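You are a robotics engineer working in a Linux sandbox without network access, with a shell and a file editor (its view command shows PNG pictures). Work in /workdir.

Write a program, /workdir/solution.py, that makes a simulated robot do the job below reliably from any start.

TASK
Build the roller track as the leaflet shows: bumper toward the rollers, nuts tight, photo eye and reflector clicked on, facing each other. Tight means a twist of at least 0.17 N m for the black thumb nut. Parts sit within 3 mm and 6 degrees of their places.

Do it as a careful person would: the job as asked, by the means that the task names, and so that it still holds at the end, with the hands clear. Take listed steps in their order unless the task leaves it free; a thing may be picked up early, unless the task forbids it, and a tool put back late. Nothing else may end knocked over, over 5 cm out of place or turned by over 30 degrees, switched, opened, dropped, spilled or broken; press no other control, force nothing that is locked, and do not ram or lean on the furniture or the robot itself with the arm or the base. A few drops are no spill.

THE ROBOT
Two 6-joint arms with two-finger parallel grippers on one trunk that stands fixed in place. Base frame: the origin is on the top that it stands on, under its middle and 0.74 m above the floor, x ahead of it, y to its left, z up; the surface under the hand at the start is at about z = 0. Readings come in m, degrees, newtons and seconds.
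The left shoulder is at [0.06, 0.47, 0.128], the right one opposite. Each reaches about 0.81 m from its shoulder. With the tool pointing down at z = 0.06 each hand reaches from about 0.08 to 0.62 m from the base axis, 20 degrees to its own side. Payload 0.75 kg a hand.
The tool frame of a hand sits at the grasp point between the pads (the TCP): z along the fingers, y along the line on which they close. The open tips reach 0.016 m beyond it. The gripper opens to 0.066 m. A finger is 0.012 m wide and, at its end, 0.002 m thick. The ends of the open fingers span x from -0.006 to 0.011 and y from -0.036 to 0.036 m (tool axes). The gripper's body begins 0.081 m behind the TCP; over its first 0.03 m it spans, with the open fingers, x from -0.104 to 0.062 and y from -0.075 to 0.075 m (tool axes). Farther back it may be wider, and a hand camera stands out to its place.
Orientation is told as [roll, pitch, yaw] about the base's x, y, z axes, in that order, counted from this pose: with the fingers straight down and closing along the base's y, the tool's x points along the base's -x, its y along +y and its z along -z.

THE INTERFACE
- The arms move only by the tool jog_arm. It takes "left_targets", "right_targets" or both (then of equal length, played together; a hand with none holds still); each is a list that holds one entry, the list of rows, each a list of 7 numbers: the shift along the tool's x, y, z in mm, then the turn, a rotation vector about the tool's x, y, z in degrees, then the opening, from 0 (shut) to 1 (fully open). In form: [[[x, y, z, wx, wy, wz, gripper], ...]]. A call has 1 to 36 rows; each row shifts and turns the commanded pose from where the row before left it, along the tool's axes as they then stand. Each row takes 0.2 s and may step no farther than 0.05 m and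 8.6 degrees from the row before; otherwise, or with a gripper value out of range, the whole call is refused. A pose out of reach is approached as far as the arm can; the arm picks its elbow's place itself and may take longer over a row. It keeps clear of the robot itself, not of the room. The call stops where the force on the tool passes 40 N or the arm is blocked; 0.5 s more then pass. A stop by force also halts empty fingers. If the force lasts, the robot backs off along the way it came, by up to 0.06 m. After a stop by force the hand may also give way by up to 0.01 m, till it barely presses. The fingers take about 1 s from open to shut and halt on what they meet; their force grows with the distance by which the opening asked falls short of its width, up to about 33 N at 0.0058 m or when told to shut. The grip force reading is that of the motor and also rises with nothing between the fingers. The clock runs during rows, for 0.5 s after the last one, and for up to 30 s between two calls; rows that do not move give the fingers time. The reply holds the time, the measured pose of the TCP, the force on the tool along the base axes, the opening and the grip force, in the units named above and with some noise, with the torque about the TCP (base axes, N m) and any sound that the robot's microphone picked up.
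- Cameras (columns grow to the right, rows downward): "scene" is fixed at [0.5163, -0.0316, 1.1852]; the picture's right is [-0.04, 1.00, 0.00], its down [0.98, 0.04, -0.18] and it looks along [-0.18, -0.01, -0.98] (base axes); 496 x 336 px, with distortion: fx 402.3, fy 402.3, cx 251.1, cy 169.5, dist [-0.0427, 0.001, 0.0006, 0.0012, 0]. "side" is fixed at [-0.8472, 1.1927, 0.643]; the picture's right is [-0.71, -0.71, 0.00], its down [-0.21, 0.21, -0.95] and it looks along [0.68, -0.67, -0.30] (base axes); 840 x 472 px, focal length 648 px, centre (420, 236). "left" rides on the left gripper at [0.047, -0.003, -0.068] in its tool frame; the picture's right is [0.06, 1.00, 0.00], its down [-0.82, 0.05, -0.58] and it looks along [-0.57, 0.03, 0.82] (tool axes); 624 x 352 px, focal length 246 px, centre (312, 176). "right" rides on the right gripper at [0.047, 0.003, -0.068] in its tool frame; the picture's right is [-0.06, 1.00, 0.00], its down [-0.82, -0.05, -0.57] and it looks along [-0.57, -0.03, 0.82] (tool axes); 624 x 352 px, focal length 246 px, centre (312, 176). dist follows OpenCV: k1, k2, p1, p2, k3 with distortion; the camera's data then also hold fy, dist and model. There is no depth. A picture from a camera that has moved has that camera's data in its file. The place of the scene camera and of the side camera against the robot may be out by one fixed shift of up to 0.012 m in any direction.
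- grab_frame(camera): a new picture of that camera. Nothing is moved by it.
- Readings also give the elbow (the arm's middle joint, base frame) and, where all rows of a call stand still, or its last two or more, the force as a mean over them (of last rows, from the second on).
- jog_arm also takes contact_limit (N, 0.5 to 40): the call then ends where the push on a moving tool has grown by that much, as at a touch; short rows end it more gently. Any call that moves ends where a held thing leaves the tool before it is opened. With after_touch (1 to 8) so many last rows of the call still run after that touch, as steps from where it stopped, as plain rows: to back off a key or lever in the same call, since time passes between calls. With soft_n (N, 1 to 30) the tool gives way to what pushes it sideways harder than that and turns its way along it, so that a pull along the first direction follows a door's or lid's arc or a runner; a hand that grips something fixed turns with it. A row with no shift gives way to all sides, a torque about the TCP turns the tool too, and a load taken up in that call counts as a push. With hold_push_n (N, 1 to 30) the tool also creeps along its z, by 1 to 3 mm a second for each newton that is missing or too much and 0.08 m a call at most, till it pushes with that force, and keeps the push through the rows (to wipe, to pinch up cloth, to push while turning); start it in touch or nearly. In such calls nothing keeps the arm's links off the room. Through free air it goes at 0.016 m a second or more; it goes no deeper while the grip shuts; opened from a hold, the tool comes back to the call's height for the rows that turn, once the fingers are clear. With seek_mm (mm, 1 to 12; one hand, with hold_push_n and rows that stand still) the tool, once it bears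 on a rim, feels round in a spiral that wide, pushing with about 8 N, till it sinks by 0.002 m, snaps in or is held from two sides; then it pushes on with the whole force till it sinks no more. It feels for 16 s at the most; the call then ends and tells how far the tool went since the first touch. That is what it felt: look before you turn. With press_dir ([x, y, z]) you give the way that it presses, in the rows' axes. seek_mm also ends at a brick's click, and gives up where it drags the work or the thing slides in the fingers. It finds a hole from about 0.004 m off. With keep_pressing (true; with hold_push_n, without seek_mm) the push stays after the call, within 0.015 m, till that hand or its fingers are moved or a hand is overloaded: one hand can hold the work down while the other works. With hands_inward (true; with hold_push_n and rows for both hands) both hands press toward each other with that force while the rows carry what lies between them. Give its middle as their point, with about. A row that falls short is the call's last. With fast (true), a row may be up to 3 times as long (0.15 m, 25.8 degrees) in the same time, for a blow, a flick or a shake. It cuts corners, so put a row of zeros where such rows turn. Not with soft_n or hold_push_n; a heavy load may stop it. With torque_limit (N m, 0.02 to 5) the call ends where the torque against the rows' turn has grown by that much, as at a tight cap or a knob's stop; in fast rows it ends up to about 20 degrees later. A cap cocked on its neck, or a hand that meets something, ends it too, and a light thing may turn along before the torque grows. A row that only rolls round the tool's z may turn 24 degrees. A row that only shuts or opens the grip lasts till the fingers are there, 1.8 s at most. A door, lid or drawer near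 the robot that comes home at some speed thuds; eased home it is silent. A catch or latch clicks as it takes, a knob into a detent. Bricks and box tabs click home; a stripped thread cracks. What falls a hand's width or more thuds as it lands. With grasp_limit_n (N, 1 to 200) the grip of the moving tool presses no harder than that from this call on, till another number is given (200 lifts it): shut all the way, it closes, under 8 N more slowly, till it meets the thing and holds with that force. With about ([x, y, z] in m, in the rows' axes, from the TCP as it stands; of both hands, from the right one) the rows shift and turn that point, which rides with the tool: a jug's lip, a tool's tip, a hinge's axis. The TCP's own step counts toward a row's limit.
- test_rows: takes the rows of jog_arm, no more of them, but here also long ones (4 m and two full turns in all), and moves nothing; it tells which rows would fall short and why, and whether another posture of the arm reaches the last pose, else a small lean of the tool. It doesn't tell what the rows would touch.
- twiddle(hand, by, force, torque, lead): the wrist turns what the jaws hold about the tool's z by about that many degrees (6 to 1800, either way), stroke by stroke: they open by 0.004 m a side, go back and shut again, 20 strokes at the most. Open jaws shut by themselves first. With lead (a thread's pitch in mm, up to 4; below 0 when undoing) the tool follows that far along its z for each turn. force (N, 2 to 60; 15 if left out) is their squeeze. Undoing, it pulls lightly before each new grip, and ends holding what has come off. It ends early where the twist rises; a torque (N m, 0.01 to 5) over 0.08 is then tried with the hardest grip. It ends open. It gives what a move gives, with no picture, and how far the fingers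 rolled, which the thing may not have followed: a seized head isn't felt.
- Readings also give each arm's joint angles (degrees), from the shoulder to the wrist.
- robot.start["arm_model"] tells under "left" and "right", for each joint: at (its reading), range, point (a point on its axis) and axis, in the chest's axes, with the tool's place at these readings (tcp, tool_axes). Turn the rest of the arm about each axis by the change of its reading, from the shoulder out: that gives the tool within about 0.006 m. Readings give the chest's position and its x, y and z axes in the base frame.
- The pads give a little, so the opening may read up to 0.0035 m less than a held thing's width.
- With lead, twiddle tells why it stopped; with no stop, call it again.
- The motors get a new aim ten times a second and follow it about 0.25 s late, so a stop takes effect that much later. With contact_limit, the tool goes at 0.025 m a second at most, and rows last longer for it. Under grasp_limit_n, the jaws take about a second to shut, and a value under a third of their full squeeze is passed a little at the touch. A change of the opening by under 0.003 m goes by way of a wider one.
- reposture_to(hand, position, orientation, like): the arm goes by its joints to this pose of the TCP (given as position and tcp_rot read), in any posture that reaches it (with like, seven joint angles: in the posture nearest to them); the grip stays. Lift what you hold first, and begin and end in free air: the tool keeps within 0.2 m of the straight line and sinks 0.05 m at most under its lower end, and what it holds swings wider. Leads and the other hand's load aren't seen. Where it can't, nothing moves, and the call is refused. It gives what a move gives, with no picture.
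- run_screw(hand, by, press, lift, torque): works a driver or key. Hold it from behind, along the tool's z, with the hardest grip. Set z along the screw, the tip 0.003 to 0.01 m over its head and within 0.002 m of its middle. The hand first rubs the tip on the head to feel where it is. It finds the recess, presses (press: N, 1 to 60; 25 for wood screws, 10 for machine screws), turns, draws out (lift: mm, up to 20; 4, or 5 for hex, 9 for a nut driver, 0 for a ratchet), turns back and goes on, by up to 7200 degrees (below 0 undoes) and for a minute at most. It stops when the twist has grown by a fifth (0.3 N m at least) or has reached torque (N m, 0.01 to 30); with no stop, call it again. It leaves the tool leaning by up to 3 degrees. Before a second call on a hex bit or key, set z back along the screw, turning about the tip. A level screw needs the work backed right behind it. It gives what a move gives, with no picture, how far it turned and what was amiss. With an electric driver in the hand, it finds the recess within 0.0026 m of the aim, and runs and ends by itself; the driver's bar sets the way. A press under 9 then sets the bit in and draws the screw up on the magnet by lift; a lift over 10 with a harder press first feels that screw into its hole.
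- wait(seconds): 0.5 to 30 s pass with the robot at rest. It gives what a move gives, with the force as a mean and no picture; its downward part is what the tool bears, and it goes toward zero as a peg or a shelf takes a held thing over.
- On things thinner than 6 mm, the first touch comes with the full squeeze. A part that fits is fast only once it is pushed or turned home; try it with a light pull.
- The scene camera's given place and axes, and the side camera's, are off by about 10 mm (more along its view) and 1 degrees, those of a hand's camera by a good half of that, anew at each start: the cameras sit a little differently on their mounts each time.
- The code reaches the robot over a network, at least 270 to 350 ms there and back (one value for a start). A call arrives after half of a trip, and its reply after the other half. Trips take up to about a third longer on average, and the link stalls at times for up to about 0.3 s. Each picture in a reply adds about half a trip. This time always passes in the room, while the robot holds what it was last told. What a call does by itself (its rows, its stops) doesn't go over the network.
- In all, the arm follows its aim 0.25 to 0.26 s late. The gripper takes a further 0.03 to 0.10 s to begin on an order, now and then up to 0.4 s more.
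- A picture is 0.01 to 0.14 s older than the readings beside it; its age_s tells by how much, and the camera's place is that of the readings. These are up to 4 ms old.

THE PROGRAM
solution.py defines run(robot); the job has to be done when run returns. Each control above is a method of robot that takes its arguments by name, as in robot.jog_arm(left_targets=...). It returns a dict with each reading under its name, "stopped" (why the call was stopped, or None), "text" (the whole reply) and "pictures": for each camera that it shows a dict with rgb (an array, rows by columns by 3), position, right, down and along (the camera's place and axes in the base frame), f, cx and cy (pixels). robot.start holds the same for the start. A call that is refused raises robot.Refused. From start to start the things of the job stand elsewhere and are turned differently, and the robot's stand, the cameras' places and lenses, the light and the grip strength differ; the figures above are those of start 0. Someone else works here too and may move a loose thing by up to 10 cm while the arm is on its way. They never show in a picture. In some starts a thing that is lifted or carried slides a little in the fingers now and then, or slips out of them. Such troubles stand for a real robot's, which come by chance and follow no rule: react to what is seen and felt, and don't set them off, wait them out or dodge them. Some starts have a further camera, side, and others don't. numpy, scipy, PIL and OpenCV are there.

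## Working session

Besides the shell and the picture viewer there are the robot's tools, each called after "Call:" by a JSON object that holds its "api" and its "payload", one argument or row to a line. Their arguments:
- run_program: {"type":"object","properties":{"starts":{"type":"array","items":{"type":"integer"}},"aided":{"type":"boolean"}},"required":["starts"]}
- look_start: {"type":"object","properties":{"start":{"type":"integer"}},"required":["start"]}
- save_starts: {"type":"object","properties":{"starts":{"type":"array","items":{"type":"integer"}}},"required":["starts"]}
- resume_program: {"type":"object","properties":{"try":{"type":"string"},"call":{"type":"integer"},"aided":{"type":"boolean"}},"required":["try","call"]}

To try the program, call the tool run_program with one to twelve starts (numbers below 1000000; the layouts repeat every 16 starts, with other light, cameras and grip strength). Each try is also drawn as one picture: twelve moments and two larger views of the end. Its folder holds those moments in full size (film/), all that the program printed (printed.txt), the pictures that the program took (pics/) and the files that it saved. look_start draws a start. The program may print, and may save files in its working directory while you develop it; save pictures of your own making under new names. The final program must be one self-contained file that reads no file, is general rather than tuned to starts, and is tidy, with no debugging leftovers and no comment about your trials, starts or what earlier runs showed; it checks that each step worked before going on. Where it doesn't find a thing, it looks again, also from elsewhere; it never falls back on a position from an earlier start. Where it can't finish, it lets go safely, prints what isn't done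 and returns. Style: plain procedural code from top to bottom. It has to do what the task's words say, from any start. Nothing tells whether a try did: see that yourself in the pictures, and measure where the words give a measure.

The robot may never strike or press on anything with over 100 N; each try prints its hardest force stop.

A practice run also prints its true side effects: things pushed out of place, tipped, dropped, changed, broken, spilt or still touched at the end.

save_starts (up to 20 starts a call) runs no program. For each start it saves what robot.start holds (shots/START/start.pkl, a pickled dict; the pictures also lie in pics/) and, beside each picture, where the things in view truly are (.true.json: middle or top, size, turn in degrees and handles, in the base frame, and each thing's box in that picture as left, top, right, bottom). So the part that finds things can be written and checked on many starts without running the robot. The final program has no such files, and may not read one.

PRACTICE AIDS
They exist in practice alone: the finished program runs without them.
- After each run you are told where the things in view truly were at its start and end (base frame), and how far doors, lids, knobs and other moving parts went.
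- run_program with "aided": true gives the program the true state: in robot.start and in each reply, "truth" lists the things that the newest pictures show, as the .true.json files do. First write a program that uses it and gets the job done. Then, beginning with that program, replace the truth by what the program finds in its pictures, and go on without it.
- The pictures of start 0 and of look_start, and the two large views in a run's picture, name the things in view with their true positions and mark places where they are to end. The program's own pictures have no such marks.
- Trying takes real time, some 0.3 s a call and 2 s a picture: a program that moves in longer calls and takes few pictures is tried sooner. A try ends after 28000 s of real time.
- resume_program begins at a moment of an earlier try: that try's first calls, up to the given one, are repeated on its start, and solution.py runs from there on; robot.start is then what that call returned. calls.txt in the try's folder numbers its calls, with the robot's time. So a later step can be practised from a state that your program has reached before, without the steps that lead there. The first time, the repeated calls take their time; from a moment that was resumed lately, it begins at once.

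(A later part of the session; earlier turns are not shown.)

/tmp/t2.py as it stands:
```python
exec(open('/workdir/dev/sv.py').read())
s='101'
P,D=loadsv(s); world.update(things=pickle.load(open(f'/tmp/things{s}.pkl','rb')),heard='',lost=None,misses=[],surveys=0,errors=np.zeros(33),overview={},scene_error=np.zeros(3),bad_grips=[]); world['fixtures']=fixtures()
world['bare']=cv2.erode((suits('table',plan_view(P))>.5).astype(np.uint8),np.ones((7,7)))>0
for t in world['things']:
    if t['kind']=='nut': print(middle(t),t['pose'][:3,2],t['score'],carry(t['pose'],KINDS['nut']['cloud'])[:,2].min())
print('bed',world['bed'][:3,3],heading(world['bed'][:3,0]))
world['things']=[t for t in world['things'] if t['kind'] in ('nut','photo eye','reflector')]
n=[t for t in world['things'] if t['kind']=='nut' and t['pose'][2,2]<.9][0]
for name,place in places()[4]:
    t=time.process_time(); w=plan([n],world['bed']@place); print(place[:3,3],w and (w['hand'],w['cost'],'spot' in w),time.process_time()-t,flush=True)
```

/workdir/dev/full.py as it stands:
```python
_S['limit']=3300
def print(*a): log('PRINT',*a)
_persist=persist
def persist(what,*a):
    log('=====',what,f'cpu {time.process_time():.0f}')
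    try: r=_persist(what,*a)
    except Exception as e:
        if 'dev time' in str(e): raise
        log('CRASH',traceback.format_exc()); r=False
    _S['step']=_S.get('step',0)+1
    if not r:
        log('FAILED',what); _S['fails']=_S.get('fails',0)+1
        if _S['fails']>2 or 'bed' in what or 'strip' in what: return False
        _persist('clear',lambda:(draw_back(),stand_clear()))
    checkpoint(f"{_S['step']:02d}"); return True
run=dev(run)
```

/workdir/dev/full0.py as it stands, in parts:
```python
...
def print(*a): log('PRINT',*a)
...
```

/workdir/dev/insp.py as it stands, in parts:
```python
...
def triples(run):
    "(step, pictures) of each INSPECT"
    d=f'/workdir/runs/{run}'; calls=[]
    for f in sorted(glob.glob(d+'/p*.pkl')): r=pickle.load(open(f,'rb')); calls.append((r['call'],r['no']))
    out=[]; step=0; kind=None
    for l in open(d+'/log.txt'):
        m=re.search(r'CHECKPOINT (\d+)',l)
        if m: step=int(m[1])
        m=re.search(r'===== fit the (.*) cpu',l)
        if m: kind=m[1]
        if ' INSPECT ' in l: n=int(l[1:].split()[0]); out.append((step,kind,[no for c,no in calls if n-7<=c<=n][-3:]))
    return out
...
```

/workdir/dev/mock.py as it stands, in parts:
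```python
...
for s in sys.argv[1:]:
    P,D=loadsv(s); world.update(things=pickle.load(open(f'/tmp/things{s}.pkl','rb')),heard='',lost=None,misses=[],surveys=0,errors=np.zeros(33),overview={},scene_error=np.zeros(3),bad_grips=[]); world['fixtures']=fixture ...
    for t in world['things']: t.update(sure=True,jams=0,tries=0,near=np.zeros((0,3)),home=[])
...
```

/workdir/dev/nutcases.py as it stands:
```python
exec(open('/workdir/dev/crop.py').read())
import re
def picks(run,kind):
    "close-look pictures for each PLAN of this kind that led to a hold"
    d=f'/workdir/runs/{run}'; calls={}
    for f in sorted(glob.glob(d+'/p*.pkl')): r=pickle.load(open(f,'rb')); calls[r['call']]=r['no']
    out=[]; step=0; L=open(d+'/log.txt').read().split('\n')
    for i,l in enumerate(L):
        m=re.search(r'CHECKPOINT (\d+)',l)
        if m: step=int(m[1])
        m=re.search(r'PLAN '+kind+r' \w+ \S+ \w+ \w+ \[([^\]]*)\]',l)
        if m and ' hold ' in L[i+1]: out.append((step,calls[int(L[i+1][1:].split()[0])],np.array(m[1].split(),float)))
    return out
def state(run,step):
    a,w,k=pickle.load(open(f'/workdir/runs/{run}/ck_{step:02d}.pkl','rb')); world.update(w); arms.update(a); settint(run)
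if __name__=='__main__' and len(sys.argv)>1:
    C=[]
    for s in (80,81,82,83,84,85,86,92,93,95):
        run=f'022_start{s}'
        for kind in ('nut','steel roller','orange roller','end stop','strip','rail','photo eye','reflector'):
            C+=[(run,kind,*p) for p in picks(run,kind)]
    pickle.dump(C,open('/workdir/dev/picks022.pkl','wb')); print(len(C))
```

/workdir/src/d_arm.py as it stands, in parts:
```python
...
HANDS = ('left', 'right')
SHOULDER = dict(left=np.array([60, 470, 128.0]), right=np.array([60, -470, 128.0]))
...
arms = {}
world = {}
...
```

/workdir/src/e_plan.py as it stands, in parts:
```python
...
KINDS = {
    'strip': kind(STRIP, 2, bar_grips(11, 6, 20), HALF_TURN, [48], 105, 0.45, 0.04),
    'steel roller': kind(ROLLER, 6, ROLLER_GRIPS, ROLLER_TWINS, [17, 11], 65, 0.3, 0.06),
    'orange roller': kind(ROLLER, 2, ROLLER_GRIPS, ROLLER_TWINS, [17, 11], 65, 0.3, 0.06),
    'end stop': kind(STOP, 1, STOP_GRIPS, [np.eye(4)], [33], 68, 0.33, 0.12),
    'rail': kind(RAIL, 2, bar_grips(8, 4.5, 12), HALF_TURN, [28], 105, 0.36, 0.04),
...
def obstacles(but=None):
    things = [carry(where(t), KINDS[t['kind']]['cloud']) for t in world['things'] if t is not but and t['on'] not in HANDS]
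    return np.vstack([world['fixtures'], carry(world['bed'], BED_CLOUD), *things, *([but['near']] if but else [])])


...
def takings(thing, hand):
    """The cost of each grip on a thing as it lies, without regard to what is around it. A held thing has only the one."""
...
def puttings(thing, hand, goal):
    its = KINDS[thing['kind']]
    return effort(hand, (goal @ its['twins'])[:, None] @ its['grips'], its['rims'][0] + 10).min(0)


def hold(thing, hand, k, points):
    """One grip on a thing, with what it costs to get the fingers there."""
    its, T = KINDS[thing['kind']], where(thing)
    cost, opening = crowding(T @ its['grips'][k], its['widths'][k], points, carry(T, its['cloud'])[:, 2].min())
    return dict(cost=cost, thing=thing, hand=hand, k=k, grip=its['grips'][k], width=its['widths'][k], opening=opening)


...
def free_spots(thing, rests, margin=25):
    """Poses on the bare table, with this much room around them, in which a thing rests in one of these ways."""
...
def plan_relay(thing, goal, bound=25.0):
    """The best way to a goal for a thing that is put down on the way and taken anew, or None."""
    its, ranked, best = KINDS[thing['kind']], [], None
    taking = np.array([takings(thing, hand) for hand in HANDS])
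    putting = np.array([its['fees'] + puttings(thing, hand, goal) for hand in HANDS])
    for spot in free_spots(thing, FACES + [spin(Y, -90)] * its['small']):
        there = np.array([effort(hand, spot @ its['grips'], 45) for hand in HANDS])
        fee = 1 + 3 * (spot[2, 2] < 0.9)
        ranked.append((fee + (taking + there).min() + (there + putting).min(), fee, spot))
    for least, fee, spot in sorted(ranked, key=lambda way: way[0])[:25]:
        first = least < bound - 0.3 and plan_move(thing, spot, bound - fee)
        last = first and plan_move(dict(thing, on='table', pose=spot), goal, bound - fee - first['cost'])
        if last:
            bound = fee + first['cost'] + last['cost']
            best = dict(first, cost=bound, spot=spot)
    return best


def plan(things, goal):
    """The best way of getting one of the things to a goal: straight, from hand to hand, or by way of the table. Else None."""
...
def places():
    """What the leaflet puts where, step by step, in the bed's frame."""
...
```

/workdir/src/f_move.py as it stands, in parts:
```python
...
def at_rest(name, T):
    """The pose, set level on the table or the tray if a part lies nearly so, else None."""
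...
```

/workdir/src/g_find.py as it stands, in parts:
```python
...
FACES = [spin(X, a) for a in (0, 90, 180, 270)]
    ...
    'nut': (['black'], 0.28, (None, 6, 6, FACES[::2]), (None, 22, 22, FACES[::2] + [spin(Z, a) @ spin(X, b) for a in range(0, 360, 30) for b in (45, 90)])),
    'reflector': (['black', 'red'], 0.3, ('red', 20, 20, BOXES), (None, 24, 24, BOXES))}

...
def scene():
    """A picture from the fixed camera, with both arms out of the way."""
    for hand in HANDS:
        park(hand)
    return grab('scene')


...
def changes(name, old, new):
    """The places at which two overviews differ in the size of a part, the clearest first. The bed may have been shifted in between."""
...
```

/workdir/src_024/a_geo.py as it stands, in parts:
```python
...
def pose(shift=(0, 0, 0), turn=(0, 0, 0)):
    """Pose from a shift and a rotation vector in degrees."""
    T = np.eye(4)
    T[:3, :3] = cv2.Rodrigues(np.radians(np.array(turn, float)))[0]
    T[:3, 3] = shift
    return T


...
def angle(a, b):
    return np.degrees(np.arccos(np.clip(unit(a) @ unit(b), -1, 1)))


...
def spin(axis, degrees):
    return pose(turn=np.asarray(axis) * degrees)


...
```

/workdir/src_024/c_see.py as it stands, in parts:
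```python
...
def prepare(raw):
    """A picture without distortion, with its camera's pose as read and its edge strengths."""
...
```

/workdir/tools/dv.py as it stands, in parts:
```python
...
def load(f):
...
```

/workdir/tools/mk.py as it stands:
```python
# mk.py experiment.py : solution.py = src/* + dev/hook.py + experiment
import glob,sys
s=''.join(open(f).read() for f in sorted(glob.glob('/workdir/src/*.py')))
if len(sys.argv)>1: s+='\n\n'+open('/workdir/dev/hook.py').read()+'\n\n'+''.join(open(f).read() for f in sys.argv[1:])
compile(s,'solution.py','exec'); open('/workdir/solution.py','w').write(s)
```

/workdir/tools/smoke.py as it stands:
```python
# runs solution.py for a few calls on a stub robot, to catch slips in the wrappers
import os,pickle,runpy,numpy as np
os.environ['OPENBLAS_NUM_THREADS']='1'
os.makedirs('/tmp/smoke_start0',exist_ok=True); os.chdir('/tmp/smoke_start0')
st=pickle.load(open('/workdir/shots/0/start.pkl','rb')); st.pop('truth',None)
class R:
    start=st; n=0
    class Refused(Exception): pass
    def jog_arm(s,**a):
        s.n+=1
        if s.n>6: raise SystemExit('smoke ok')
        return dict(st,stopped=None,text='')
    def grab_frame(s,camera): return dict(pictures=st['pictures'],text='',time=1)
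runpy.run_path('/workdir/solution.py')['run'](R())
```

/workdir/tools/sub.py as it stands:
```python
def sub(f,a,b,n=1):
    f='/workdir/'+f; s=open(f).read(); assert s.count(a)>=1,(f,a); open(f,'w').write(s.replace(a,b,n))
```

```bash
cd /workdir && cat >> /tmp/t2.py <<'EOF'
its=KINDS['nut']; goal=world['bed']@places()[4][0][1]
for T in (n['pose'],at_rest('nut',n['pose'])):
    n['pose']=T
    tk=takings(n,'right'); ok=np.flatnonzero(np.isfinite(tk)); print('finite',len(ok))
    pts=obstacles(n)
    for k in ok[np.argsort(tk[ok])][:25]:
        G=T@its['grips'][k]; print(k,round(tk[k],1),'lean',round(angle(G[:3,2],-Z)),'to axis',round(angle(its['grips'][k][:3,2],-Z)),'hold',hold(n,'right',k,pts)['cost'],'put',[puttings(n,h,goal)[k].round(1) for h in HANDS])
    print(len(free_spots(n,FACES+[spin(Y,-90)])), plan_relay(n,goal))
EOF
sed -i 's/^for name,place in places()\[4\]:/for name,place in places()[4][:0]:/' /tmp/t2.py; python /tmp/t2.py
```

```text
[ 316.86 -228.84   13.74] [-0.06  0.01  1.  ] 0.5830033768104401 6.8596620999353775
[ 194.77 -366.31    5.66] [-0.1  -0.02  0.99] 0.48465786338922395 -1.5965863099536897
[ 232.04 -508.84    5.97] [-0.01  0.03  1.  ] 0.4436215603005075 -0.6783784044492677
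[ 226.84 -445.51   11.62] [-0.13 -0.99  0.01] 0.40494567538324194 0.3029014372100072
bed [317.62 -12.09   0.  ] -88.4736775301252
finite 59
632 0.8 lean 50 to axis 140 hold inf put [np.float64(inf), np.float64(inf)]
619 0.9 lean 52 to axis 140 hold inf put [np.float64(inf), np.float64(inf)]
645 0.9 lean 52 to axis 140 hold inf put [np.float64(inf), np.float64(inf)]
375 0.9 lean 56 to axis 40 hold inf put [np.float64(3.0), np.float64(3.0)]
631 1.0 lean 40 to axis 130 hold 0.0 put [np.float64(inf), np.float64(inf)]
618 1.0 lean 43 to axis 130 hold 0.22825367407385797 put [np.float64(inf), np.float64(inf)]
374 1.1 lean 48 to axis 50 hold inf put [np.float64(5.8), np.float64(5.8)]
605 1.1 lean 49 to axis 130 hold 4.655664466212509 put [np.float64(inf), np.float64(inf)]
644 1.2 lean 43 to axis 130 hold 0.2045058178378989 put [np.float64(inf), np.float64(inf)]
617 1.2 lean 34 to axis 120 hold 0.1111111111111111 put [np.float64(inf), np.float64(inf)]
630 1.3 lean 30 to axis 120 hold 0.0 put [np.float64(inf), np.float64(inf)]
373 1.3 lean 41 to axis 60 hold inf put [np.float64(inf), np.float64(inf)]
604 1.3 lean 42 to axis 120 hold 3.6614237522311615 put [np.float64(inf), np.float64(inf)]
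350 1.5 lean 52 to axis 60 hold inf put [np.float64(inf), np.float64(inf)]
591 1.5 lean 53 to axis 120 hold inf put [np.float64(inf), np.float64(inf)]
372 1.6 lean 35 to axis 70 hold 8.545413419547712 put [np.float64(inf), np.float64(inf)]
395 1.7 lean 25 to axis 70 hold 1.1558355255908521 put [np.float64(inf), np.float64(inf)]
349 1.8 lean 48 to axis 70 hold inf put [np.float64(inf), np.float64(inf)]
133 1.8 lean 25 to axis 70 hold 1.5580827464043652 put [np.float64(inf), np.float64(inf)]
110 2.0 lean 35 to axis 70 hold inf put [np.float64(inf), np.float64(inf)]
371 2.0 lean 31 to axis 80 hold 6.80758115687858 put [np.float64(inf), np.float64(inf)]
111 2.0 lean 31 to axis 80 hold 7.215327250828926 put [np.float64(inf), np.float64(inf)]
134 2.0 lean 18 to axis 80 hold 0.6944444444444445 put [np.float64(inf), np.float64(inf)]
394 2.1 lean 18 to axis 80 hold 0.6944444444444445 put [np.float64(inf), np.float64(inf)]
348 2.2 lean 46 to axis 80 hold inf put [np.float64(inf), np.float64(inf)]
720 None
finite 56
632 0.8 lean 50 to axis 140 hold inf put [np.float64(inf), np.float64(inf)]
619 0.9 lean 52 to axis 140 hold inf put [np.float64(inf), np.float64(inf)]
645 0.9 lean 52 to axis 140 hold inf put [np.float64(inf), np.float64(inf)]
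631 1.0 lean 40 to axis 130 hold 0.0 put [np.float64(inf), np.float64(inf)]
618 1.0 lean 42 to axis 130 hold 0.21773505464994827 put [np.float64(inf), np.float64(inf)]
605 1.1 lean 48 to axis 130 hold 4.625876739406922 put [np.float64(inf), np.float64(inf)]
374 1.1 lean 48 to axis 50 hold inf put [np.float64(5.8), np.float64(5.8)]
644 1.2 lean 42 to axis 130 hold 0.21773490674725762 put [np.float64(inf), np.float64(inf)]
617 1.2 lean 33 to axis 120 hold 0.1111111111111111 put [np.float64(inf), np.float64(inf)]
630 1.3 lean 30 to axis 120 hold 0.0 put [np.float64(inf), np.float64(inf)]
604 1.3 lean 41 to axis 120 hold 3.6233274303307303 put [np.float64(inf), np.float64(inf)]
373 1.3 lean 41 to axis 60 hold inf put [np.float64(inf), np.float64(inf)]
350 1.5 lean 52 to axis 60 hold inf put [np.float64(inf), np.float64(inf)]
591 1.5 lean 52 to axis 120 hold inf put [np.float64(inf), np.float64(inf)]
372 1.6 lean 36 to axis 70 hold 8.664628525541525 put [np.float64(inf), np.float64(inf)]
395 1.7 lean 25 to axis 70 hold 1.1925580204283817 put [np.float64(inf), np.float64(inf)]
349 1.8 lean 48 to axis 70 hold inf put [np.float64(inf), np.float64(inf)]
133 1.8 lean 25 to axis 70 hold 1.6084283287150571 put [np.float64(inf), np.float64(inf)]
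110 2.0 lean 36 to axis 70 hold inf put [np.float64(inf), np.float64(inf)]
371 2.0 lean 31 to axis 80 hold 6.933028124360732 put [np.float64(inf), np.float64(inf)]
111 2.0 lean 31 to axis 80 hold 7.361828861141034 put [np.float64(inf), np.float64(inf)]
134 2.0 lean 18 to axis 80 hold 0.6975108059171339 put [np.float64(inf), np.float64(inf)]
394 2.1 lean 18 to axis 80 hold 0.6944444444444445 put [np.float64(inf), np.float64(inf)]
348 2.2 lean 46 to axis 80 hold inf put [np.float64(inf), np.float64(inf)]
785 2.4 lean 33 to axis 120 hold 0.20105792443825526 put [np.float64(inf), np.float64(inf)]
720 None
```

```bash
cd /workdir && cat > /tmp/e5.py <<'EOF'
exec(open('tools/sub.py').read())
sub('src/e_plan.py',"""    its, ranked, best = KINDS[thing['kind']], [], None
    taking = np.array([takings(thing, hand) for hand in HANDS])
""","""    its, points, ranked, best = KINDS[thing['kind']], obstacles(thing), [], None
    taking = np.array([[cost + (cost < bound and hold(thing, hand, k, points)['cost']) for k, cost in enumerate(takings(thing, hand))] for hand in HANDS])
""")
EOF
python /tmp/e5.py; cat > /tmp/t3.py <<'EOF'
exec(open('/tmp/t2.py').read().split('for name,place in')[0])
for rest in (0,1):
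  if rest: world['things']=[t for t in world['things'] if t is n or t['kind']!='nut']; n['pose']=at_rest('nut',n['pose'])
  for name,place in places()[4]:
    t=time.process_time(); w=plan([n],world['bed']@place); print(place[:3,3],w and (w['hand'],w['cost'],w.get('spot',np.eye(4))[:3,2:].T),round(time.process_time()-t),flush=True)
EOF
python /tmp/t3.py
```

```text
[ 316.86 -228.84   13.74] [-0.06  0.01  1.  ] 0.5830033768104401 6.8596620999353775
[ 194.77 -366.31    5.66] [-0.1  -0.02  0.99] 0.48465786338922395 -1.5965863099536897
[ 232.04 -508.84    5.97] [-0.01  0.03  1.  ] 0.4436215603005075 -0.6783784044492677
[ 226.84 -445.51   11.62] [-0.13 -0.99  0.01] 0.40494567538324194 0.3029014372100072
bed [317.62 -12.09   0.  ] -88.4736775301252
[-105.   -65.    50.1] ('right', np.float64(12.377384804259464), array([[   1. ,   -0. ,    0. ],
       [  93.6, -150. ,   11.3]])) 8
[-105.    65.    50.1] ('right', np.float64(12.377384804259464), array([[   1. ,   -0. ,    0. ],
       [  93.6, -150. ,   11.3]])) 8
[105.  -65.   50.1] ('right', np.float64(12.377384804259464), array([[   1. ,   -0. ,    0. ],
       [  93.6, -150. ,   11.3]])) 8
[105.   65.   50.1] ('right', np.float64(12.377384804259464), array([[   1. ,   -0. ,    0. ],
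       [  93.6, -150. ,   11.3]])) 8
[-105.   -65.    50.1] ('right', np.float64(12.375419312915323), array([[   1. ,   -0. ,    0. ],
       [  93.6, -150. ,   11.3]])) 7
[-105.    65.    50.1] ('right', np.float64(12.375419312915323), array([[   1. ,   -0. ,    0. ],
       [  93.6, -150. ,   11.3]])) 7
[105.  -65.   50.1] ('right', np.float64(12.375419312915323), array([[   1. ,   -0. ,    0. ],
       [  93.6, -150. ,   11.3]])) 7
[105.   65.   50.1] ('right', np.float64(12.375419312915323), array([[   1. ,   -0. ,    0. ],
       [  93.6, -150. ,   11.3]])) 8
```

```bash
cd /workdir && (timeout 500 python dev/mock.py 101 100 105 107 > /tmp/o1.txt 2>&1 & timeout 500 python dev/mock.py 103 106 108 109 > /tmp/o2.txt 2>&1; wait); cat /tmp/o1.txt /tmp/o2.txt; cat > /tmp/t4.py <<'EOF'
exec(open('/workdir/dev/insp.py').read())
state('024_start104',18)
import json
def sc(f):
    j=json.load(open(f[:-3]+'json')); j['rgb']=cv2.imread(f)[...,::-1]; return j
fs=sorted(glob.glob('/workdir/runs/024_start104/pics/*scene.png'),key=lambda f:int(f.split('/')[-1].split('_')[0]))
old=world['overview']; print(old.keys()); 
for h in HANDS: arms[h]['read']=pose((250,SHOULDER[h][1],270),180*Y)
print(fs[-6:])
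for f in fs[-6:-3]:
    new=dict(old,rgb=prepare(dict(sc(f),**{k:v for k,v in pickle.load(open('/workdir/shots/0/start.pkl','rb'))['pictures']['scene'].items() if k not in sc(f)}))['rgb'])
    t=time.process_time(); print([T[:2,3] for T in changes('reflector',old,new)[:6]],time.process_time()-t)
EOF
python /tmp/t4.py
```

```text
The roller track is built.
101 cpu 83 sim 1263 str:l0.7/15/15 str:l0.1/0/0 ste:l0.1/0/0 ste:r0.2/1/30 ste:r0.4/1/30 ste:r0.4/15/21 ste:r0.7/15/21 ste:l1.6/15/15 ora:r0.2/0/15 ora:r6.1/30/15 end:l3.4H/30/30 W1 rai:l1.4/1/0 rai:l0.7/2/0 nut:r0.4/3/0 r-150..150 nut:r0.4/9/10 r-150..150 nut:r1.2/34/40 l-150..150 nut:r13.7R/30 nut:l5.1/40/50 l-150..150 ref:l1.1/30/30 pho:l0.2/9/10
The roller track is built.
100 cpu 40 sim 1281 str:l0.9/7/7 str:l0.3/1/0 ste:r0.1/0/15 ste:r0.3/0/30 ste:r0.2/0/0 ste:r0.3/0/0 ste:r0.9/30/33 ste:r1.2/15/0 ora:r0.2/0/0 ora:r0.2/0/0 end:l3.4H/30/30 W1 rai:l1.6/7/7 rai:l1.1/1/0 nut:r0.4/3/0 r-150..150 nut:r0.4/4/10 W1 r-150..150 nut:r0.6/18/20 l-150..150 nut:r0.9/8/10 l-150..150 ref:r1.0/22/20 pho:r0.1/10/10
The roller track is built.
105 cpu 39 sim 1240 str:l0.5/7/8 str:l0.1/3/0 ste:r0.3/16/30 ste:r0.2/0/30 ste:r0.2/0/30 ste:r0.2/0/30 ste:r0.2/0/0 ste:r1.4/15/0 ora:r0.2/0/0 ora:r1.7/15/15 end:l3.4H/30/30 W1 rai:l1.1/0/0 rai:l0.7/1/0 nut:r0.4/2/0 r-150..150 nut:r0.4/2/0 r-150..150 nut:r1.4/42/40 l-150..150 nut:r1.2/27/20 l-150..150 ref:r0.1/10/10 pho:r0.0/1/0
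The roller track is built.
107 cpu 51 sim 1273 str:l0.7/14/15 str:l0.1/2/0 ste:r0.2/5/30 ste:r0.2/1/30 ste:r0.4/0/30 ste:r0.5/15/21 ste:r0.5/15/21 ste:r1.0/15/0 ora:r0.2/0/0 ora:r0.2/0/0 end:l3.4H/31/30 W1 rai:l1.5/15/15 rai:l0.7/2/0 nut:r0.3/7/10 r-150..150 nut:r0.3/7/10 r-150..150 nut:r1.2/32/30 l-150..150 nut:r1.0/22/20 l-150..150 ref:l1.6/42/40 pho:l0.2/9/10
The roller track is built.
103 cpu 54 sim 1199 str:l0.1/0/0 str:l0.1/1/0 ste:r0.6/0/45 ste:r0.3/1/30 ste:r0.3/0/30 ste:r0.4/30/30 ste:r0.5/0/15 ste:r2.2/15/0 ora:r0.2/0/0 ora:r0.5/15/21 end:l2.9/37/38 W1 rai:l0.7/1/0 rai:l0.7/3/0 nut:r0.4/2/0 r-150..150 nut:r0.4/2/0 r-150..150 nut:l1.4/29/30 l-150..150 nut:r1.5/33/30 l-150..150 ref:l0.1/2/0 pho:l0.1/10/10
The roller track is built.
106 cpu 50 sim 1269 str:l1.1/15/15 str:l0.4/8/7 ste:r0.2/0/15 ste:r0.3/0/30 ste:r0.3/0/0 ste:r0.3/0/15 ste:r3.3/21/21 ste:r3.6/33/33 ora:r0.2/0/0 ora:r0.2/0/0 end:l3.4H/30/30 W1 rai:r1.0/1/0 rai:l1.0/1/0 nut:r0.3/9/10 r-150..150 nut:r0.3/14/10 r-150..150 nut:r0.9/24/20 l-150..150 nut:r1.5/31/30 l-150..150 ref:r0.0/1/0 pho:r0.1/10/10
The roller track is built.
108 cpu 68 sim 1325 str:l4.0H/37/15 str:l0.1/1/0 ora:r0.1/1/0 ora:r0.3/0/0 ste:r0.2/0/0 ste:r0.3/16/0 ste:r0.3/0/0 ste:r0.8/15/0 ste:r0.2/0/0 ste:r3.3/30/41 end:l0.5/23/23 W1 rai:l4.8H/31/23 rai:l0.7/3/0 nut:r0.4/6/0 r-150..150 nut:r0.3/5/10 r-150..150 nut:r0.4/12/10 l-150..150 nut:r0.4/12/10 l-130..-20 pho:r0.6/22/20 ref:l0.0/1/0
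The roller track is built.
109 cpu 39 sim 1232 str:l0.6/2/0 str:l0.1/1/0 ste:r0.3/0/30 ste:r0.2/0/30 ste:r0.4/0/30 ste:r0.4/0/30 ste:r0.2/1/0 ste:r0.9/15/21 ora:r0.2/0/0 ora:r0.6/15/21 end:l3.4H/31/30 W1 rai:l1.2/2/0 rai:l0.7/3/0 nut:r0.3/9/10 r-150..150 nut:r0.3/9/10 r-150..150 nut:r1.2/34/40 l-150..150 nut:r1.3/19/20 l-150..150 ref:r8.2/51/40 pho:r0.0/1/0
dict_keys(['rgb', 'f', 'centre', 'read', 'pose', 'ridges', 'du', 'dv', 'bed', 'place'])
['/workdir/runs/024_start104/pics/1066_scene.png', '/workdir/runs/024_start104/pics/1137_scene.png', '/workdir/runs/024_start104/pics/1176_scene.png', '/workdir/runs/024_start104/pics/1229_scene.png', '/workdir/runs/024_start104/pics/1349_scene.png', '/workdir/runs/024_start104/pics/1470_scene.png']
[array([238.,  96.]), array([ 246., -348.])] 0.13827881800000008
[array([238.,  96.]), array([ 248., -348.]), array([190., 212.]), array([ 450., -206.]), array([208., 208.]), array([ 472., -210.])] 0.10210448799999994
[array([238.,  96.]), array([ 246., -348.]), array([190., 212.]), array([ 450., -206.]), array([208., 208.]), array([ 472., -210.])] 0.11102147699999998
```

```bash
cd /workdir && echo "match.__defaults__=(hunt,)" >> dev/hook.py && python tools/mk.py dev/full.py && python tools/smoke.py; tail -3 /tmp/smoke_start0/log.txt; rm -rf src_025; cp -r src src_025; df -h /workdir | tail -1; du -sh runs
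```

```text
[7 0s]   > jog_arm {} F [0.3, -0.6, 1.2] M [0.05, 0.01, 0.0] open 0.0659 0.1 
[8 0s]   > jog_arm {} F [0.1, 0.0, -0.8] M [0.02, -0.01, 0.02] open 0.0659 0.1 
[9 1s]   p3 BED m0.59 n511 [-0.02 -0.01  0.04  0.01  0.06  0.02] sd [1.1 1.3 2.5 0.8 0.7 0.3] 0.0s
/dev/vda        252G   12G   70G  15% /
11G	runs
smoke ok
```

Call:
{"api": "run_program", "payload": {
  "starts": [110,111,112,113,114,115,116,117,118,120],
  "aided": false
}}

```text
start 110: the program ran to its end; ended at 1828 s after 885 calls; force stops 0; side effects: none; picture: runs/025_start110/film.png
truly, at the start (base frame, m): roller track bed middle [0.315, 0.034, 0.033], turned -90.0 degrees; white bearing strip middle [0.345, 0.365, 0.018], turned 1.0 degrees; teal guide rail middle [0.363, 0.531, 0.011], turned 34.0 degrees; white bearing strip middle [0.346, 0.32, 0.018], turned 1.0 degrees; teal guide rail middle [0.344, 0.41, 0.014], turned 1.0 degrees; steel roller middle [0.219, -0.244, 0.018], turned 0.0 degrees; steel roller middle [0.089, -0.28, 0.01], turned 127.0 degrees; steel roller middle [0.081, -0.111, 0.01], turned 125.0 degrees; steel roller middle [0.647, -0.301, 0.01], turned 58.0 degrees; steel roller middle [0.409, -0.244, 0.018], turned 0.0 degrees; steel roller middle [0.477, -0.005, 0.01], turned -169.0 degrees; orange brake roller middle [0.295, -0.244, 0.018], turned 0.0 degrees; orange brake roller middle [0.465, -0.461, 0.01], turned -104.0 degrees; yellow end stop middle [0.413, 0.271, 0.034], turned -89.0 degrees; black thumb nut middle [0.344, -0.376, 0.015], turned 88.0 degrees; black thumb nut middle [0.276, -0.461, 0.007], turned -91.0 degrees
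truly, at the end (base frame, m): roller track bed middle [0.315, 0.034, 0.033], turned -90.0 degrees; white bearing strip middle [0.38, 0.047, 0.028], turned -90.0 degrees; teal guide rail middle [0.25, 0.047, 0.044], turned -90.0 degrees; white bearing strip middle [0.249, 0.048, 0.028], turned -90.0 degrees; teal guide rail middle [0.379, 0.047, 0.044], turned -90.0 degrees; steel roller middle [0.315, 0.065, 0.03], turned -90.0 degrees; steel roller middle [0.314, 0.1, 0.03], turned -90.0 degrees; steel roller middle [0.316, 0.17, 0.03], turned 90.0 degrees; steel roller middle [0.313, -0.004, 0.03], turned 90.0 degrees; steel roller middle [0.315, 0.135, 0.03], turned 90.0 degrees; steel roller middle [0.314, 0.031, 0.03], turned -90.0 degrees; orange brake roller middle [0.315, -0.075, 0.03], turned -90.0 degrees; orange brake roller middle [0.315, -0.039, 0.03], turned 90.0 degrees; yellow end stop middle [0.313, -0.111, 0.036], turned -90.0 degrees; black thumb nut middle [0.249, -0.057, 0.056], turned 2.0 degrees; black thumb nut middle [0.379, -0.057, 0.056], turned 110.0 degrees

start 111: the program ran to its end; ended at 2079 s after 914 calls; force stops 0; side effects: none; picture: runs/025_start111/film.png
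truly, at the start (base frame, m): roller track bed middle [0.268, -0.013, 0.033], turned -101.0 degrees; white bearing strip middle [0.429, 0.468, 0.007], turned 9.0 degrees; teal guide rail middle [0.352, 0.403, 0.014], turned 0.0 degrees; white bearing strip middle [0.352, 0.268, 0.018], turned 0.0 degrees; teal guide rail middle [0.232, 0.348, 0.014], turned -178.0 degrees; steel roller middle [0.187, -0.227, 0.016], turned -98.0 degrees; steel roller middle [0.263, -0.471, 0.01], turned 76.0 degrees; steel roller middle [0.333, -0.294, 0.018], turned 0.0 degrees; steel roller middle [0.371, -0.294, 0.018], turned 0.0 degrees; steel roller middle [0.409, -0.294, 0.018], turned 0.0 degrees; steel roller middle [0.485, -0.294, 0.018], turned 0.0 degrees; orange brake roller middle [0.295, -0.294, 0.018], turned 0.0 degrees; orange brake roller middle [0.654, -0.303, 0.01], turned 31.0 degrees; yellow end stop middle [0.418, 0.218, 0.034], turned -90.0 degrees; black thumb nut middle [0.046, -0.273, 0.007], turned 98.0 degrees; black thumb nut middle [0.238, -0.362, 0.015], turned 26.0 degrees
truly, at the end (base frame, m): roller track bed middle [0.267, -0.014, 0.033], turned -101.0 degrees; white bearing strip middle [0.206, 0.011, 0.028], turned -101.0 degrees; teal guide rail middle [0.334, -0.013, 0.044], turned 79.0 degrees; white bearing strip middle [0.334, -0.013, 0.028], turned -101.0 degrees; teal guide rail middle [0.206, 0.011, 0.044], turned 79.0 degrees; steel roller middle [0.286, 0.086, 0.03], turned 80.0 degrees; steel roller middle [0.261, -0.052, 0.03], turned -101.0 degrees; steel roller middle [0.279, 0.051, 0.03], turned -101.0 degrees; steel roller middle [0.273, 0.017, 0.03], turned -101.0 degrees; steel roller middle [0.267, -0.017, 0.03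], turned -101.0 degrees; steel roller middle [0.292, 0.121, 0.03], turned -101.0 degrees; orange brake roller middle [0.254, -0.086, 0.03], turned -101.0 degrees; orange brake roller middle [0.247, -0.121, 0.03], turned 80.0 degrees; yellow end stop middle [0.241, -0.156, 0.036], turned -101.0 degrees; black thumb nut middle [0.353, 0.091, 0.056], turned -115.0 degrees; black thumb nut middle [0.226, 0.115, 0.056], turned 123.0 degrees

start 112: the program ran to its end; ended at 2008 s after 903 calls; force stops 0; side effects: none; picture: runs/025_start112/film.png
truly, at the start (base frame, m): roller track bed middle [0.335, -0.007, 0.033], turned 9.0 degrees; white bearing strip middle [0.426, 0.314, 0.018], turned 178.0 degrees; teal guide rail middle [0.36, 0.393, 0.014], turned 0.0 degrees; white bearing strip middle [0.458, 0.251, 0.018], turned 0.0 degrees; teal guide rail middle [0.36, 0.348, 0.014], turned 0.0 degrees; steel roller middle [0.275, -0.299, 0.018], turned -110.0 degrees; steel roller middle [0.201, -0.189, 0.01], turned 85.0 degrees; steel roller middle [0.573, -0.467, 0.01], turned 151.0 degrees; steel roller middle [0.371, -0.294, 0.018], turned 0.0 degrees; steel roller middle [0.56, -0.332, 0.01], turned -57.0 degrees; steel roller middle [0.446, -0.519, 0.01], turned -173.0 degrees; orange brake roller middle [0.074, -0.285, 0.01], turned 172.0 degrees; orange brake roller middle [0.411, -0.171, 0.014], turned 178.0 degrees; yellow end stop middle [0.426, 0.208, 0.034], turned -90.0 degrees; black thumb nut middle [0.207, -0.469, 0.007], turned 162.0 degrees; black thumb nut middle [0.321, -0.222, 0.015], turned -150.0 degrees
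truly, at the end (base frame, m): roller track bed middle [0.334, -0.005, 0.033], turned 11.0 degrees; white bearing strip middle [0.333, -0.07, 0.028], turned -169.0 degrees; teal guide rail middle [0.333, -0.07, 0.044], turned 11.0 degrees; white bearing strip middle [0.309, 0.058, 0.028], turned 11.0 degrees; teal guide rail middle [0.309, 0.057, 0.044], turned 10.0 degrees; steel roller middle [0.338, -0.002, 0.03], turned 11.0 degrees; steel roller middle [0.235, -0.022, 0.03], turned 11.0 degrees; steel roller middle [0.372, 0.004, 0.03], turned 10.0 degrees; steel roller middle [0.304, -0.009, 0.03], turned -170.0 degrees; steel roller middle [0.201, -0.028, 0.03], turned -169.0 degrees; steel roller middle [0.27, -0.015, 0.03], turned 11.0 degrees; orange brake roller middle [0.407, 0.01, 0.03], turned 11.0 degrees; orange brake roller middle [0.442, 0.016, 0.03], turned 11.0 degrees; yellow end stop middle [0.477, 0.022, 0.036], turned 10.0 degrees; black thumb nut middle [0.412, 0.076, 0.056], turned 30.0 degrees; black thumb nut middle [0.229, -0.09, 0.056], turned 147.0 degrees

start 113: the program ran to its end; ended at 1843 s after 855 calls; force stops 0; side effects: none; picture: runs/025_start113/film.png
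truly, at the start (base frame, m): roller track bed middle [0.306, 0.015, 0.033], turned 17.0 degrees; white bearing strip middle [0.449, 0.503, 0.01], turned 0.0 degrees; teal guide rail middle [0.397, 0.416, 0.014], turned 5.0 degrees; white bearing strip middle [0.326, 0.275, 0.018], turned 0.0 degrees; teal guide rail middle [0.327, 0.365, 0.014], turned 0.0 degrees; steel roller middle [0.077, -0.304, 0.01], turned 42.0 degrees; steel roller middle [0.262, -0.311, 0.018], turned 0.0 degrees; steel roller middle [0.224, -0.172, 0.01], turned -87.0 degrees; steel roller middle [0.376, -0.311, 0.018], turned 0.0 degrees; steel roller middle [0.605, -0.249, 0.01], turned -173.0 degrees; steel roller middle [0.287, -0.505, 0.01], turned 99.0 degrees; orange brake roller middle [0.3, -0.311, 0.018], turned 0.0 degrees; orange brake roller middle [0.452, -0.31, 0.018], turned 0.0 degrees; yellow end stop middle [0.392, 0.225, 0.034], turned -90.0 degrees; black thumb nut middle [0.171, -0.352, 0.007], turned 37.0 degrees; black thumb nut middle [0.504, -0.336, 0.015], turned 112.0 degrees
truly, at the end (base frame, m): roller track bed middle [0.306, 0.015, 0.033], turned 17.0 degrees; white bearing strip middle [0.313, -0.051, 0.028], turned -163.0 degrees; teal guide rail middle [0.275, 0.074, 0.044], turned -163.0 degrees; white bearing strip middle [0.275, 0.075, 0.028], turned 17.0 degrees; teal guide rail middle [0.311, -0.052, 0.044], turned -163.0 degrees; steel roller middle [0.21, -0.011, 0.03], turned -163.0 degrees; steel roller middle [0.311, 0.018, 0.03], turned -163.0 degrees; steel roller middle [0.345, 0.026, 0.03], turned -163.0 degrees; steel roller middle [0.277, 0.006, 0.03], turned -163.0 degrees; steel roller middle [0.244, -0.001, 0.03], turned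 17.0 degrees; steel roller middle [0.177, -0.021, 0.03], turned 17.0 degrees; orange brake roller middle [0.411, 0.047, 0.03], turned -164.0 degrees; orange brake roller middle [0.378, 0.036, 0.03], turned -163.0 degrees; yellow end stop middle [0.446, 0.056, 0.036], turned 16.0 degrees; black thumb nut middle [0.375, 0.104, 0.056], turned 156.0 degrees; black thumb nut middle [0.211, -0.081, 0.056], turned -136.0 degrees

start 114: the program ran to its end; ended at 2087 s after 1005 calls; force stops 0; side effects: none; picture: runs/025_start114/film.png
truly, at the start (base frame, m): roller track bed middle [0.28, 0.054, 0.033], turned 180.0 degrees; white bearing strip middle [0.302, 0.363, 0.018], turned 0.0 degrees; teal guide rail middle [0.309, 0.551, 0.006], turned -16.0 degrees; white bearing strip middle [0.302, 0.318, 0.018], turned 0.0 degrees; teal guide rail middle [0.342, 0.416, 0.014], turned 4.0 degrees; steel roller middle [0.025, -0.129, 0.01], turned -91.0 degrees; steel roller middle [0.354, -0.108, 0.01], turned 109.0 degrees; steel roller middle [0.283, -0.244, 0.018], turned 0.0 degrees; steel roller middle [0.462, -0.424, 0.01], turned -89.0 degrees; steel roller middle [0.359, -0.244, 0.018], turned 0.0 degrees; steel roller middle [0.435, -0.244, 0.018], turned 0.0 degrees; orange brake roller middle [0.557, -0.323, 0.01], turned 30.0 degrees; orange brake roller middle [0.397, -0.244, 0.018], turned 0.0 degrees; yellow end stop middle [0.368, 0.268, 0.034], turned -90.0 degrees; black thumb nut middle [0.271, -0.459, 0.007], turned 92.0 degrees; black thumb nut middle [0.186, -0.38, 0.015], turned -16.0 degrees
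truly, at the end (base frame, m): roller track bed middle [0.278, 0.051, 0.033], turned 178.0 degrees; white bearing strip middle [0.289, -0.014, 0.028], turned 178.0 degrees; teal guide rail middle [0.293, 0.116, 0.044], turned -2.0 degrees; white bearing strip middle [0.293, 0.116, 0.028], turned 178.0 degrees; teal guide rail middle [0.289, -0.014, 0.044], turned 178.0 degrees; steel roller middle [0.413, 0.047, 0.03], turned 178.0 degrees; steel roller middle [0.273, 0.052, 0.03], turned -2.0 degrees; steel roller middle [0.379, 0.048, 0.03], turned 178.0 degrees; steel roller middle [0.239, 0.053, 0.03], turned 178.0 degrees; steel roller middle [0.344, 0.051, 0.03], turned 178.0 degrees; steel roller middle [0.309, 0.052, 0.03], turned 178.0 degrees; orange brake roller middle [0.168, 0.055, 0.03], turned 178.0 degrees; orange brake roller middle [0.203, 0.053, 0.03], turned 178.0 degrees; yellow end stop middle [0.133, 0.055, 0.036], turned 179.0 degrees; black thumb nut middle [0.394, -0.018, 0.056], turned -90.0 degrees; black thumb nut middle [0.398, 0.112, 0.056], turned 161.0 degrees

start 115: the program ran to its end; ended at 2117 s after 1026 calls; force stops 0; side effects: none; picture: runs/025_start115/film.png
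truly, at the start (base frame, m): roller track bed middle [0.311, -0.02, 0.033], turned -91.0 degrees; white bearing strip middle [0.383, 0.34, 0.018], turned 178.0 degrees; teal guide rail middle [0.352, 0.403, 0.014], turned 0.0 degrees; white bearing strip middle [0.318, 0.499, 0.01], turned -8.0 degrees; teal guide rail middle [0.322, 0.262, 0.014], turned -1.0 degrees; steel roller middle [0.219, -0.294, 0.018], turned 0.0 degrees; steel roller middle [0.257, -0.294, 0.018], turned 0.0 degrees; steel roller middle [0.275, -0.474, 0.01], turned 77.0 degrees; steel roller middle [0.379, -0.463, 0.015], turned 176.0 degrees; steel roller middle [0.409, -0.294, 0.018], turned 0.0 degrees; steel roller middle [0.629, -0.354, 0.01], turned 2.0 degrees; orange brake roller middle [0.295, -0.294, 0.018], turned 0.0 degrees; orange brake roller middle [0.087, -0.186, 0.01], turned 129.0 degrees; yellow end stop middle [0.418, 0.218, 0.034], turned -90.0 degrees; black thumb nut middle [0.537, -0.458, 0.007], turned 23.0 degrees; black thumb nut middle [0.568, -0.327, 0.007], turned -130.0 degrees
truly, at the end (base frame, m): roller track bed middle [0.311, -0.02, 0.033], turned -90.0 degrees; white bearing strip middle [0.377, -0.007, 0.028], turned 90.0 degrees; teal guide rail middle [0.246, -0.006, 0.044], turned -90.0 degrees; white bearing strip middle [0.246, -0.006, 0.028], turned -90.0 degrees; teal guide rail middle [0.377, -0.007, 0.044], turned -90.0 degrees; steel roller middle [0.312, 0.011, 0.03], turned -90.0 degrees; steel roller middle [0.312, 0.045, 0.03], turned 90.0 degrees; steel roller middle [0.311, -0.024, 0.03], turned -90.0 degrees; steel roller middle [0.313, 0.115, 0.03], turned -90.0 degrees; steel roller middle [0.312, 0.081, 0.03], turned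 -90.0 degrees; steel roller middle [0.313, -0.059, 0.03], turned -90.0 degrees; orange brake roller middle [0.311, -0.094, 0.03], turned 90.0 degrees; orange brake roller middle [0.311, -0.129, 0.03], turned -90.0 degrees; yellow end stop middle [0.311, -0.165, 0.036], turned -90.0 degrees; black thumb nut middle [0.245, -0.111, 0.056], turned 79.0 degrees; black thumb nut middle [0.375, -0.112, 0.056], turned 173.0 degrees

start 116: the program ran to its end; ended at 1950 s after 911 calls; force stops 0; side effects: none; picture: runs/025_start116/film.png
truly, at the start (base frame, m): roller track bed middle [0.265, -0.066, 0.033], turned -90.0 degrees; white bearing strip middle [0.306, 0.251, 0.018], turned -1.0 degrees; teal guide rail middle [0.307, 0.341, 0.014], turned -1.0 degrees; white bearing strip middle [0.382, 0.438, 0.01], turned 1.0 degrees; teal guide rail middle [0.234, 0.382, 0.006], turned 180.0 degrees; steel roller middle [-0.015, -0.223, 0.01], turned -172.0 degrees; steel roller middle [0.327, -0.587, 0.01], turned -122.0 degrees; steel roller middle [0.428, -0.036, 0.01], turned -19.0 degrees; steel roller middle [0.321, -0.344, 0.018], turned 0.0 degrees; steel roller middle [0.359, -0.344, 0.018], turned 0.0 degrees; steel roller middle [0.435, -0.344, 0.018], turned 0.0 degrees; orange brake roller middle [0.245, -0.344, 0.018], turned 0.0 degrees; orange brake roller middle [0.397, -0.344, 0.018], turned 0.0 degrees; yellow end stop middle [0.371, 0.155, 0.034], turned -91.0 degrees; black thumb nut middle [0.281, -0.49, 0.008], turned -73.0 degrees; black thumb nut middle [0.213, -0.45, 0.015], turned 141.0 degrees
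truly, at the end (base frame, m): roller track bed middle [0.265, -0.066, 0.033], turned -90.0 degrees; white bearing strip middle [0.2, -0.053, 0.028], turned -90.0 degrees; teal guide rail middle [0.331, -0.053, 0.044], turned -90.0 degrees; white bearing strip middle [0.331, -0.053, 0.028], turned -90.0 degrees; teal guide rail middle [0.2, -0.053, 0.044], turned -90.0 degrees; steel roller middle [0.265, -0.105, 0.03], turned 90.0 degrees; steel roller middle [0.265, 0.07, 0.03], turned 90.0 degrees; steel roller middle [0.266, -0.07, 0.03], turned -90.0 degrees; steel roller middle [0.266, -0.001, 0.03], turned 90.0 degrees; steel roller middle [0.266, 0.035, 0.03], turned -90.0 degrees; steel roller middle [0.266, -0.035, 0.03], turned -90.0 degrees; orange brake roller middle [0.265, -0.175, 0.03], turned -90.0 degrees; orange brake roller middle [0.264, -0.14, 0.03], turned -90.0 degrees; yellow end stop middle [0.265, -0.211, 0.036], turned -90.0 degrees; black thumb nut middle [0.2, 0.053, 0.056], turned 114.0 degrees; black thumb nut middle [0.2, -0.157, 0.056], turned 141.0 degrees

start 117: the program ran to its end; ended at 2156 s after 1008 calls; force stops 0; side effects: none; picture: runs/025_start117/film.png
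truly, at the start (base frame, m): roller track bed middle [0.312, -0.023, 0.033], turned -88.0 degrees; white bearing strip middle [0.351, 0.325, 0.018], turned -3.0 degrees; teal guide rail middle [0.357, 0.483, 0.011], turned 147.0 degrees; white bearing strip middle [0.349, 0.28, 0.018], turned -3.0 degrees; teal guide rail middle [0.104, 0.238, 0.006], turned -96.0 degrees; steel roller middle [0.15, 0.007, 0.01], turned 1.0 degrees; steel roller middle [0.257, -0.294, 0.018], turned 0.0 degrees; steel roller middle [0.382, -0.497, 0.01], turned -64.0 degrees; steel roller middle [0.114, -0.32, 0.01], turned -137.0 degrees; steel roller middle [0.409, -0.294, 0.018], turned 0.0 degrees; steel roller middle [0.487, 0.065, 0.01], turned -169.0 degrees; orange brake roller middle [0.65, -0.432, 0.01], turned -13.0 degrees; orange brake roller middle [0.447, -0.294, 0.018], turned 0.0 degrees; yellow end stop middle [0.411, 0.226, 0.034], turned -93.0 degrees; black thumb nut middle [0.311, -0.227, 0.015], turned -53.0 degrees; black thumb nut middle [0.22, -0.443, 0.011], turned -8.0 degrees
truly, at the end (base frame, m): roller track bed middle [0.311, -0.023, 0.033], turned -88.0 degrees; white bearing strip middle [0.246, -0.011, 0.028], turned -88.0 degrees; teal guide rail middle [0.376, -0.007, 0.044], turned 92.0 degrees; white bearing strip middle [0.376, -0.007, 0.028], turned -88.0 degrees; teal guide rail middle [0.246, -0.011, 0.044], turned -88.0 degrees; steel roller middle [0.308, 0.113, 0.03], turned -88.0 degrees; steel roller middle [0.309, 0.079, 0.03], turned -88.0 degrees; steel roller middle [0.312, -0.026, 0.03], turned -88.0 degrees; steel roller middle [0.312, -0.061, 0.03], turned -88.0 degrees; steel roller middle [0.311, 0.044, 0.03],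 turned 92.0 degrees; steel roller middle [0.31, 0.008, 0.03], turned -88.0 degrees; orange brake roller middle [0.317, -0.131, 0.03], turned 92.0 degrees; orange brake roller middle [0.315, -0.096, 0.03], turned 92.0 degrees; yellow end stop middle [0.317, -0.168, 0.036], turned -88.0 degrees; black thumb nut middle [0.379, -0.113, 0.056], turned -99.0 degrees; black thumb nut middle [0.243, 0.093, 0.056], turned 137.0 degrees

start 118: the program ran to its end; ended at 2004 s after 1011 calls; force stops 0; side effects: none; picture: runs/025_start118/film.png
truly, at the start (base frame, m): roller track bed middle [0.338, 0.04, 0.033], turned 5.0 degrees; white bearing strip middle [0.352, 0.313, 0.018], turned 0.0 degrees; teal guide rail middle [0.352, 0.403, 0.014], turned 0.0 degrees; white bearing strip middle [0.402, 0.271, 0.018], turned 1.0 degrees; teal guide rail middle [0.352, 0.358, 0.014], turned 0.0 degrees; steel roller middle [0.066, -0.235, 0.01], turned -11.0 degrees; steel roller middle [0.26, -0.278, 0.018], turned 1.0 degrees; steel roller middle [0.25, -0.497, 0.01], turned -92.0 degrees; steel roller middle [0.147, -0.243, 0.01], turned 18.0 degrees; steel roller middle [0.412, -0.276, 0.018], turned 1.0 degrees; steel roller middle [0.488, -0.276, 0.018], turned 1.0 degrees; orange brake roller middle [0.298, -0.278, 0.018], turned 1.0 degrees; orange brake roller middle [0.45, -0.276, 0.018], turned 1.0 degrees; yellow end stop middle [0.418, 0.218, 0.034], turned -90.0 degrees; black thumb nut middle [0.372, -0.475, 0.007], turned 65.0 degrees; black thumb nut middle [0.494, -0.371, 0.015], turned 79.0 degrees
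truly, at the end (base frame, m): roller track bed middle [0.337, 0.041, 0.033], turned 4.0 degrees; white bearing strip middle [0.328, -0.024, 0.028], turned -176.0 degrees; teal guide rail middle [0.328, -0.025, 0.044], turned -176.0 degrees; white bearing strip middle [0.318, 0.106, 0.028], turned 4.0 degrees; teal guide rail middle [0.318, 0.106, 0.044], turned 4.0 degrees; steel roller middle [0.236, 0.036, 0.03], turned -176.0 degrees; steel roller middle [0.34, 0.042, 0.03], turned -176.0 degrees; steel roller middle [0.201, 0.032, 0.03], turned -176.0 degrees; steel roller middle [0.271, 0.037, 0.03], turned -176.0 degrees; steel roller middle [0.376, 0.044, 0.03], turned -176.0 degrees; steel roller middle [0.306, 0.038, 0.03], turned -176.0 degrees; orange brake roller middle [0.411, 0.047, 0.03], turned -176.0 degrees; orange brake roller middle [0.446, 0.048, 0.03], turned -176.0 degrees; yellow end stop middle [0.481, 0.052, 0.036], turned 4.0 degrees; black thumb nut middle [0.433, -0.017, 0.056], turned -171.0 degrees; black thumb nut middle [0.214, 0.098, 0.056], turned 81.0 degrees

start 120: the program ran to its end; ended at 1932 s after 897 calls; force stops 0; side effects: none; picture: runs/025_start120/film.png
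truly, at the start (base frame, m): roller track bed middle [0.297, -0.017, 0.033], turned -88.0 degrees; white bearing strip middle [0.349, 0.307, 0.018], turned 1.0 degrees; teal guide rail middle [0.314, 0.478, 0.006], turned -168.0 degrees; white bearing strip middle [0.35, 0.262, 0.018], turned 1.0 degrees; teal guide rail middle [0.302, 0.371, 0.014], turned -8.0 degrees; steel roller middle [0.295, -0.511, 0.01], turned -5.0 degrees; steel roller middle [0.064, -0.26, 0.01], turned 152.0 degrees; steel roller middle [0.333, -0.294, 0.018], turned 0.0 degrees; steel roller middle [0.371, -0.294, 0.018], turned 0.0 degrees; steel roller middle [0.406, -0.522, 0.01], turned 113.0 degrees; steel roller middle [0.638, -0.391, 0.01], turned -87.0 degrees; orange brake roller middle [0.138, -0.215, 0.01], turned -180.0 degrees; orange brake roller middle [0.447, -0.294, 0.018], turned 0.0 degrees; yellow end stop middle [0.417, 0.214, 0.034], turned -89.0 degrees; black thumb nut middle [0.256, -0.349, 0.015], turned -53.0 degrees; black thumb nut middle [0.481, -0.132, 0.007], turned -21.0 degrees
truly, at the end (base frame, m): roller track bed middle [0.297, -0.017, 0.033], turned -88.0 degrees; white bearing strip middle [0.362, -0.001, 0.028], turned -89.0 degrees; teal guide rail middle [0.232, -0.005, 0.044], turned 91.0 degrees; white bearing strip middle [0.232, -0.004, 0.028], turned -89.0 degrees; teal guide rail middle [0.362, -0.001, 0.044], turned -89.0 degrees; steel roller middle [0.297, 0.05, 0.03], turned -89.0 degrees; steel roller middle [0.299, -0.02, 0.03], turned 91.0 degrees; steel roller middle [0.295, 0.085, 0.03], turned -89.0 degrees; steel roller middle [0.295, 0.12, 0.03], turned 91.0 degrees; steel roller middle [0.298, 0.015, 0.03], turned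 91.0 degrees; steel roller middle [0.3, -0.055, 0.03], turned -89.0 degrees; orange brake roller middle [0.3, -0.126, 0.03], turned 91.0 degrees; orange brake roller middle [0.3, -0.09, 0.03], turned -88.0 degrees; yellow end stop middle [0.302, -0.162, 0.036], turned -88.0 degrees; black thumb nut middle [0.229, 0.1, 0.056], turned -1.0 degrees; black thumb nut middle [0.359, 0.104, 0.056], turned -104.0 degrees
```

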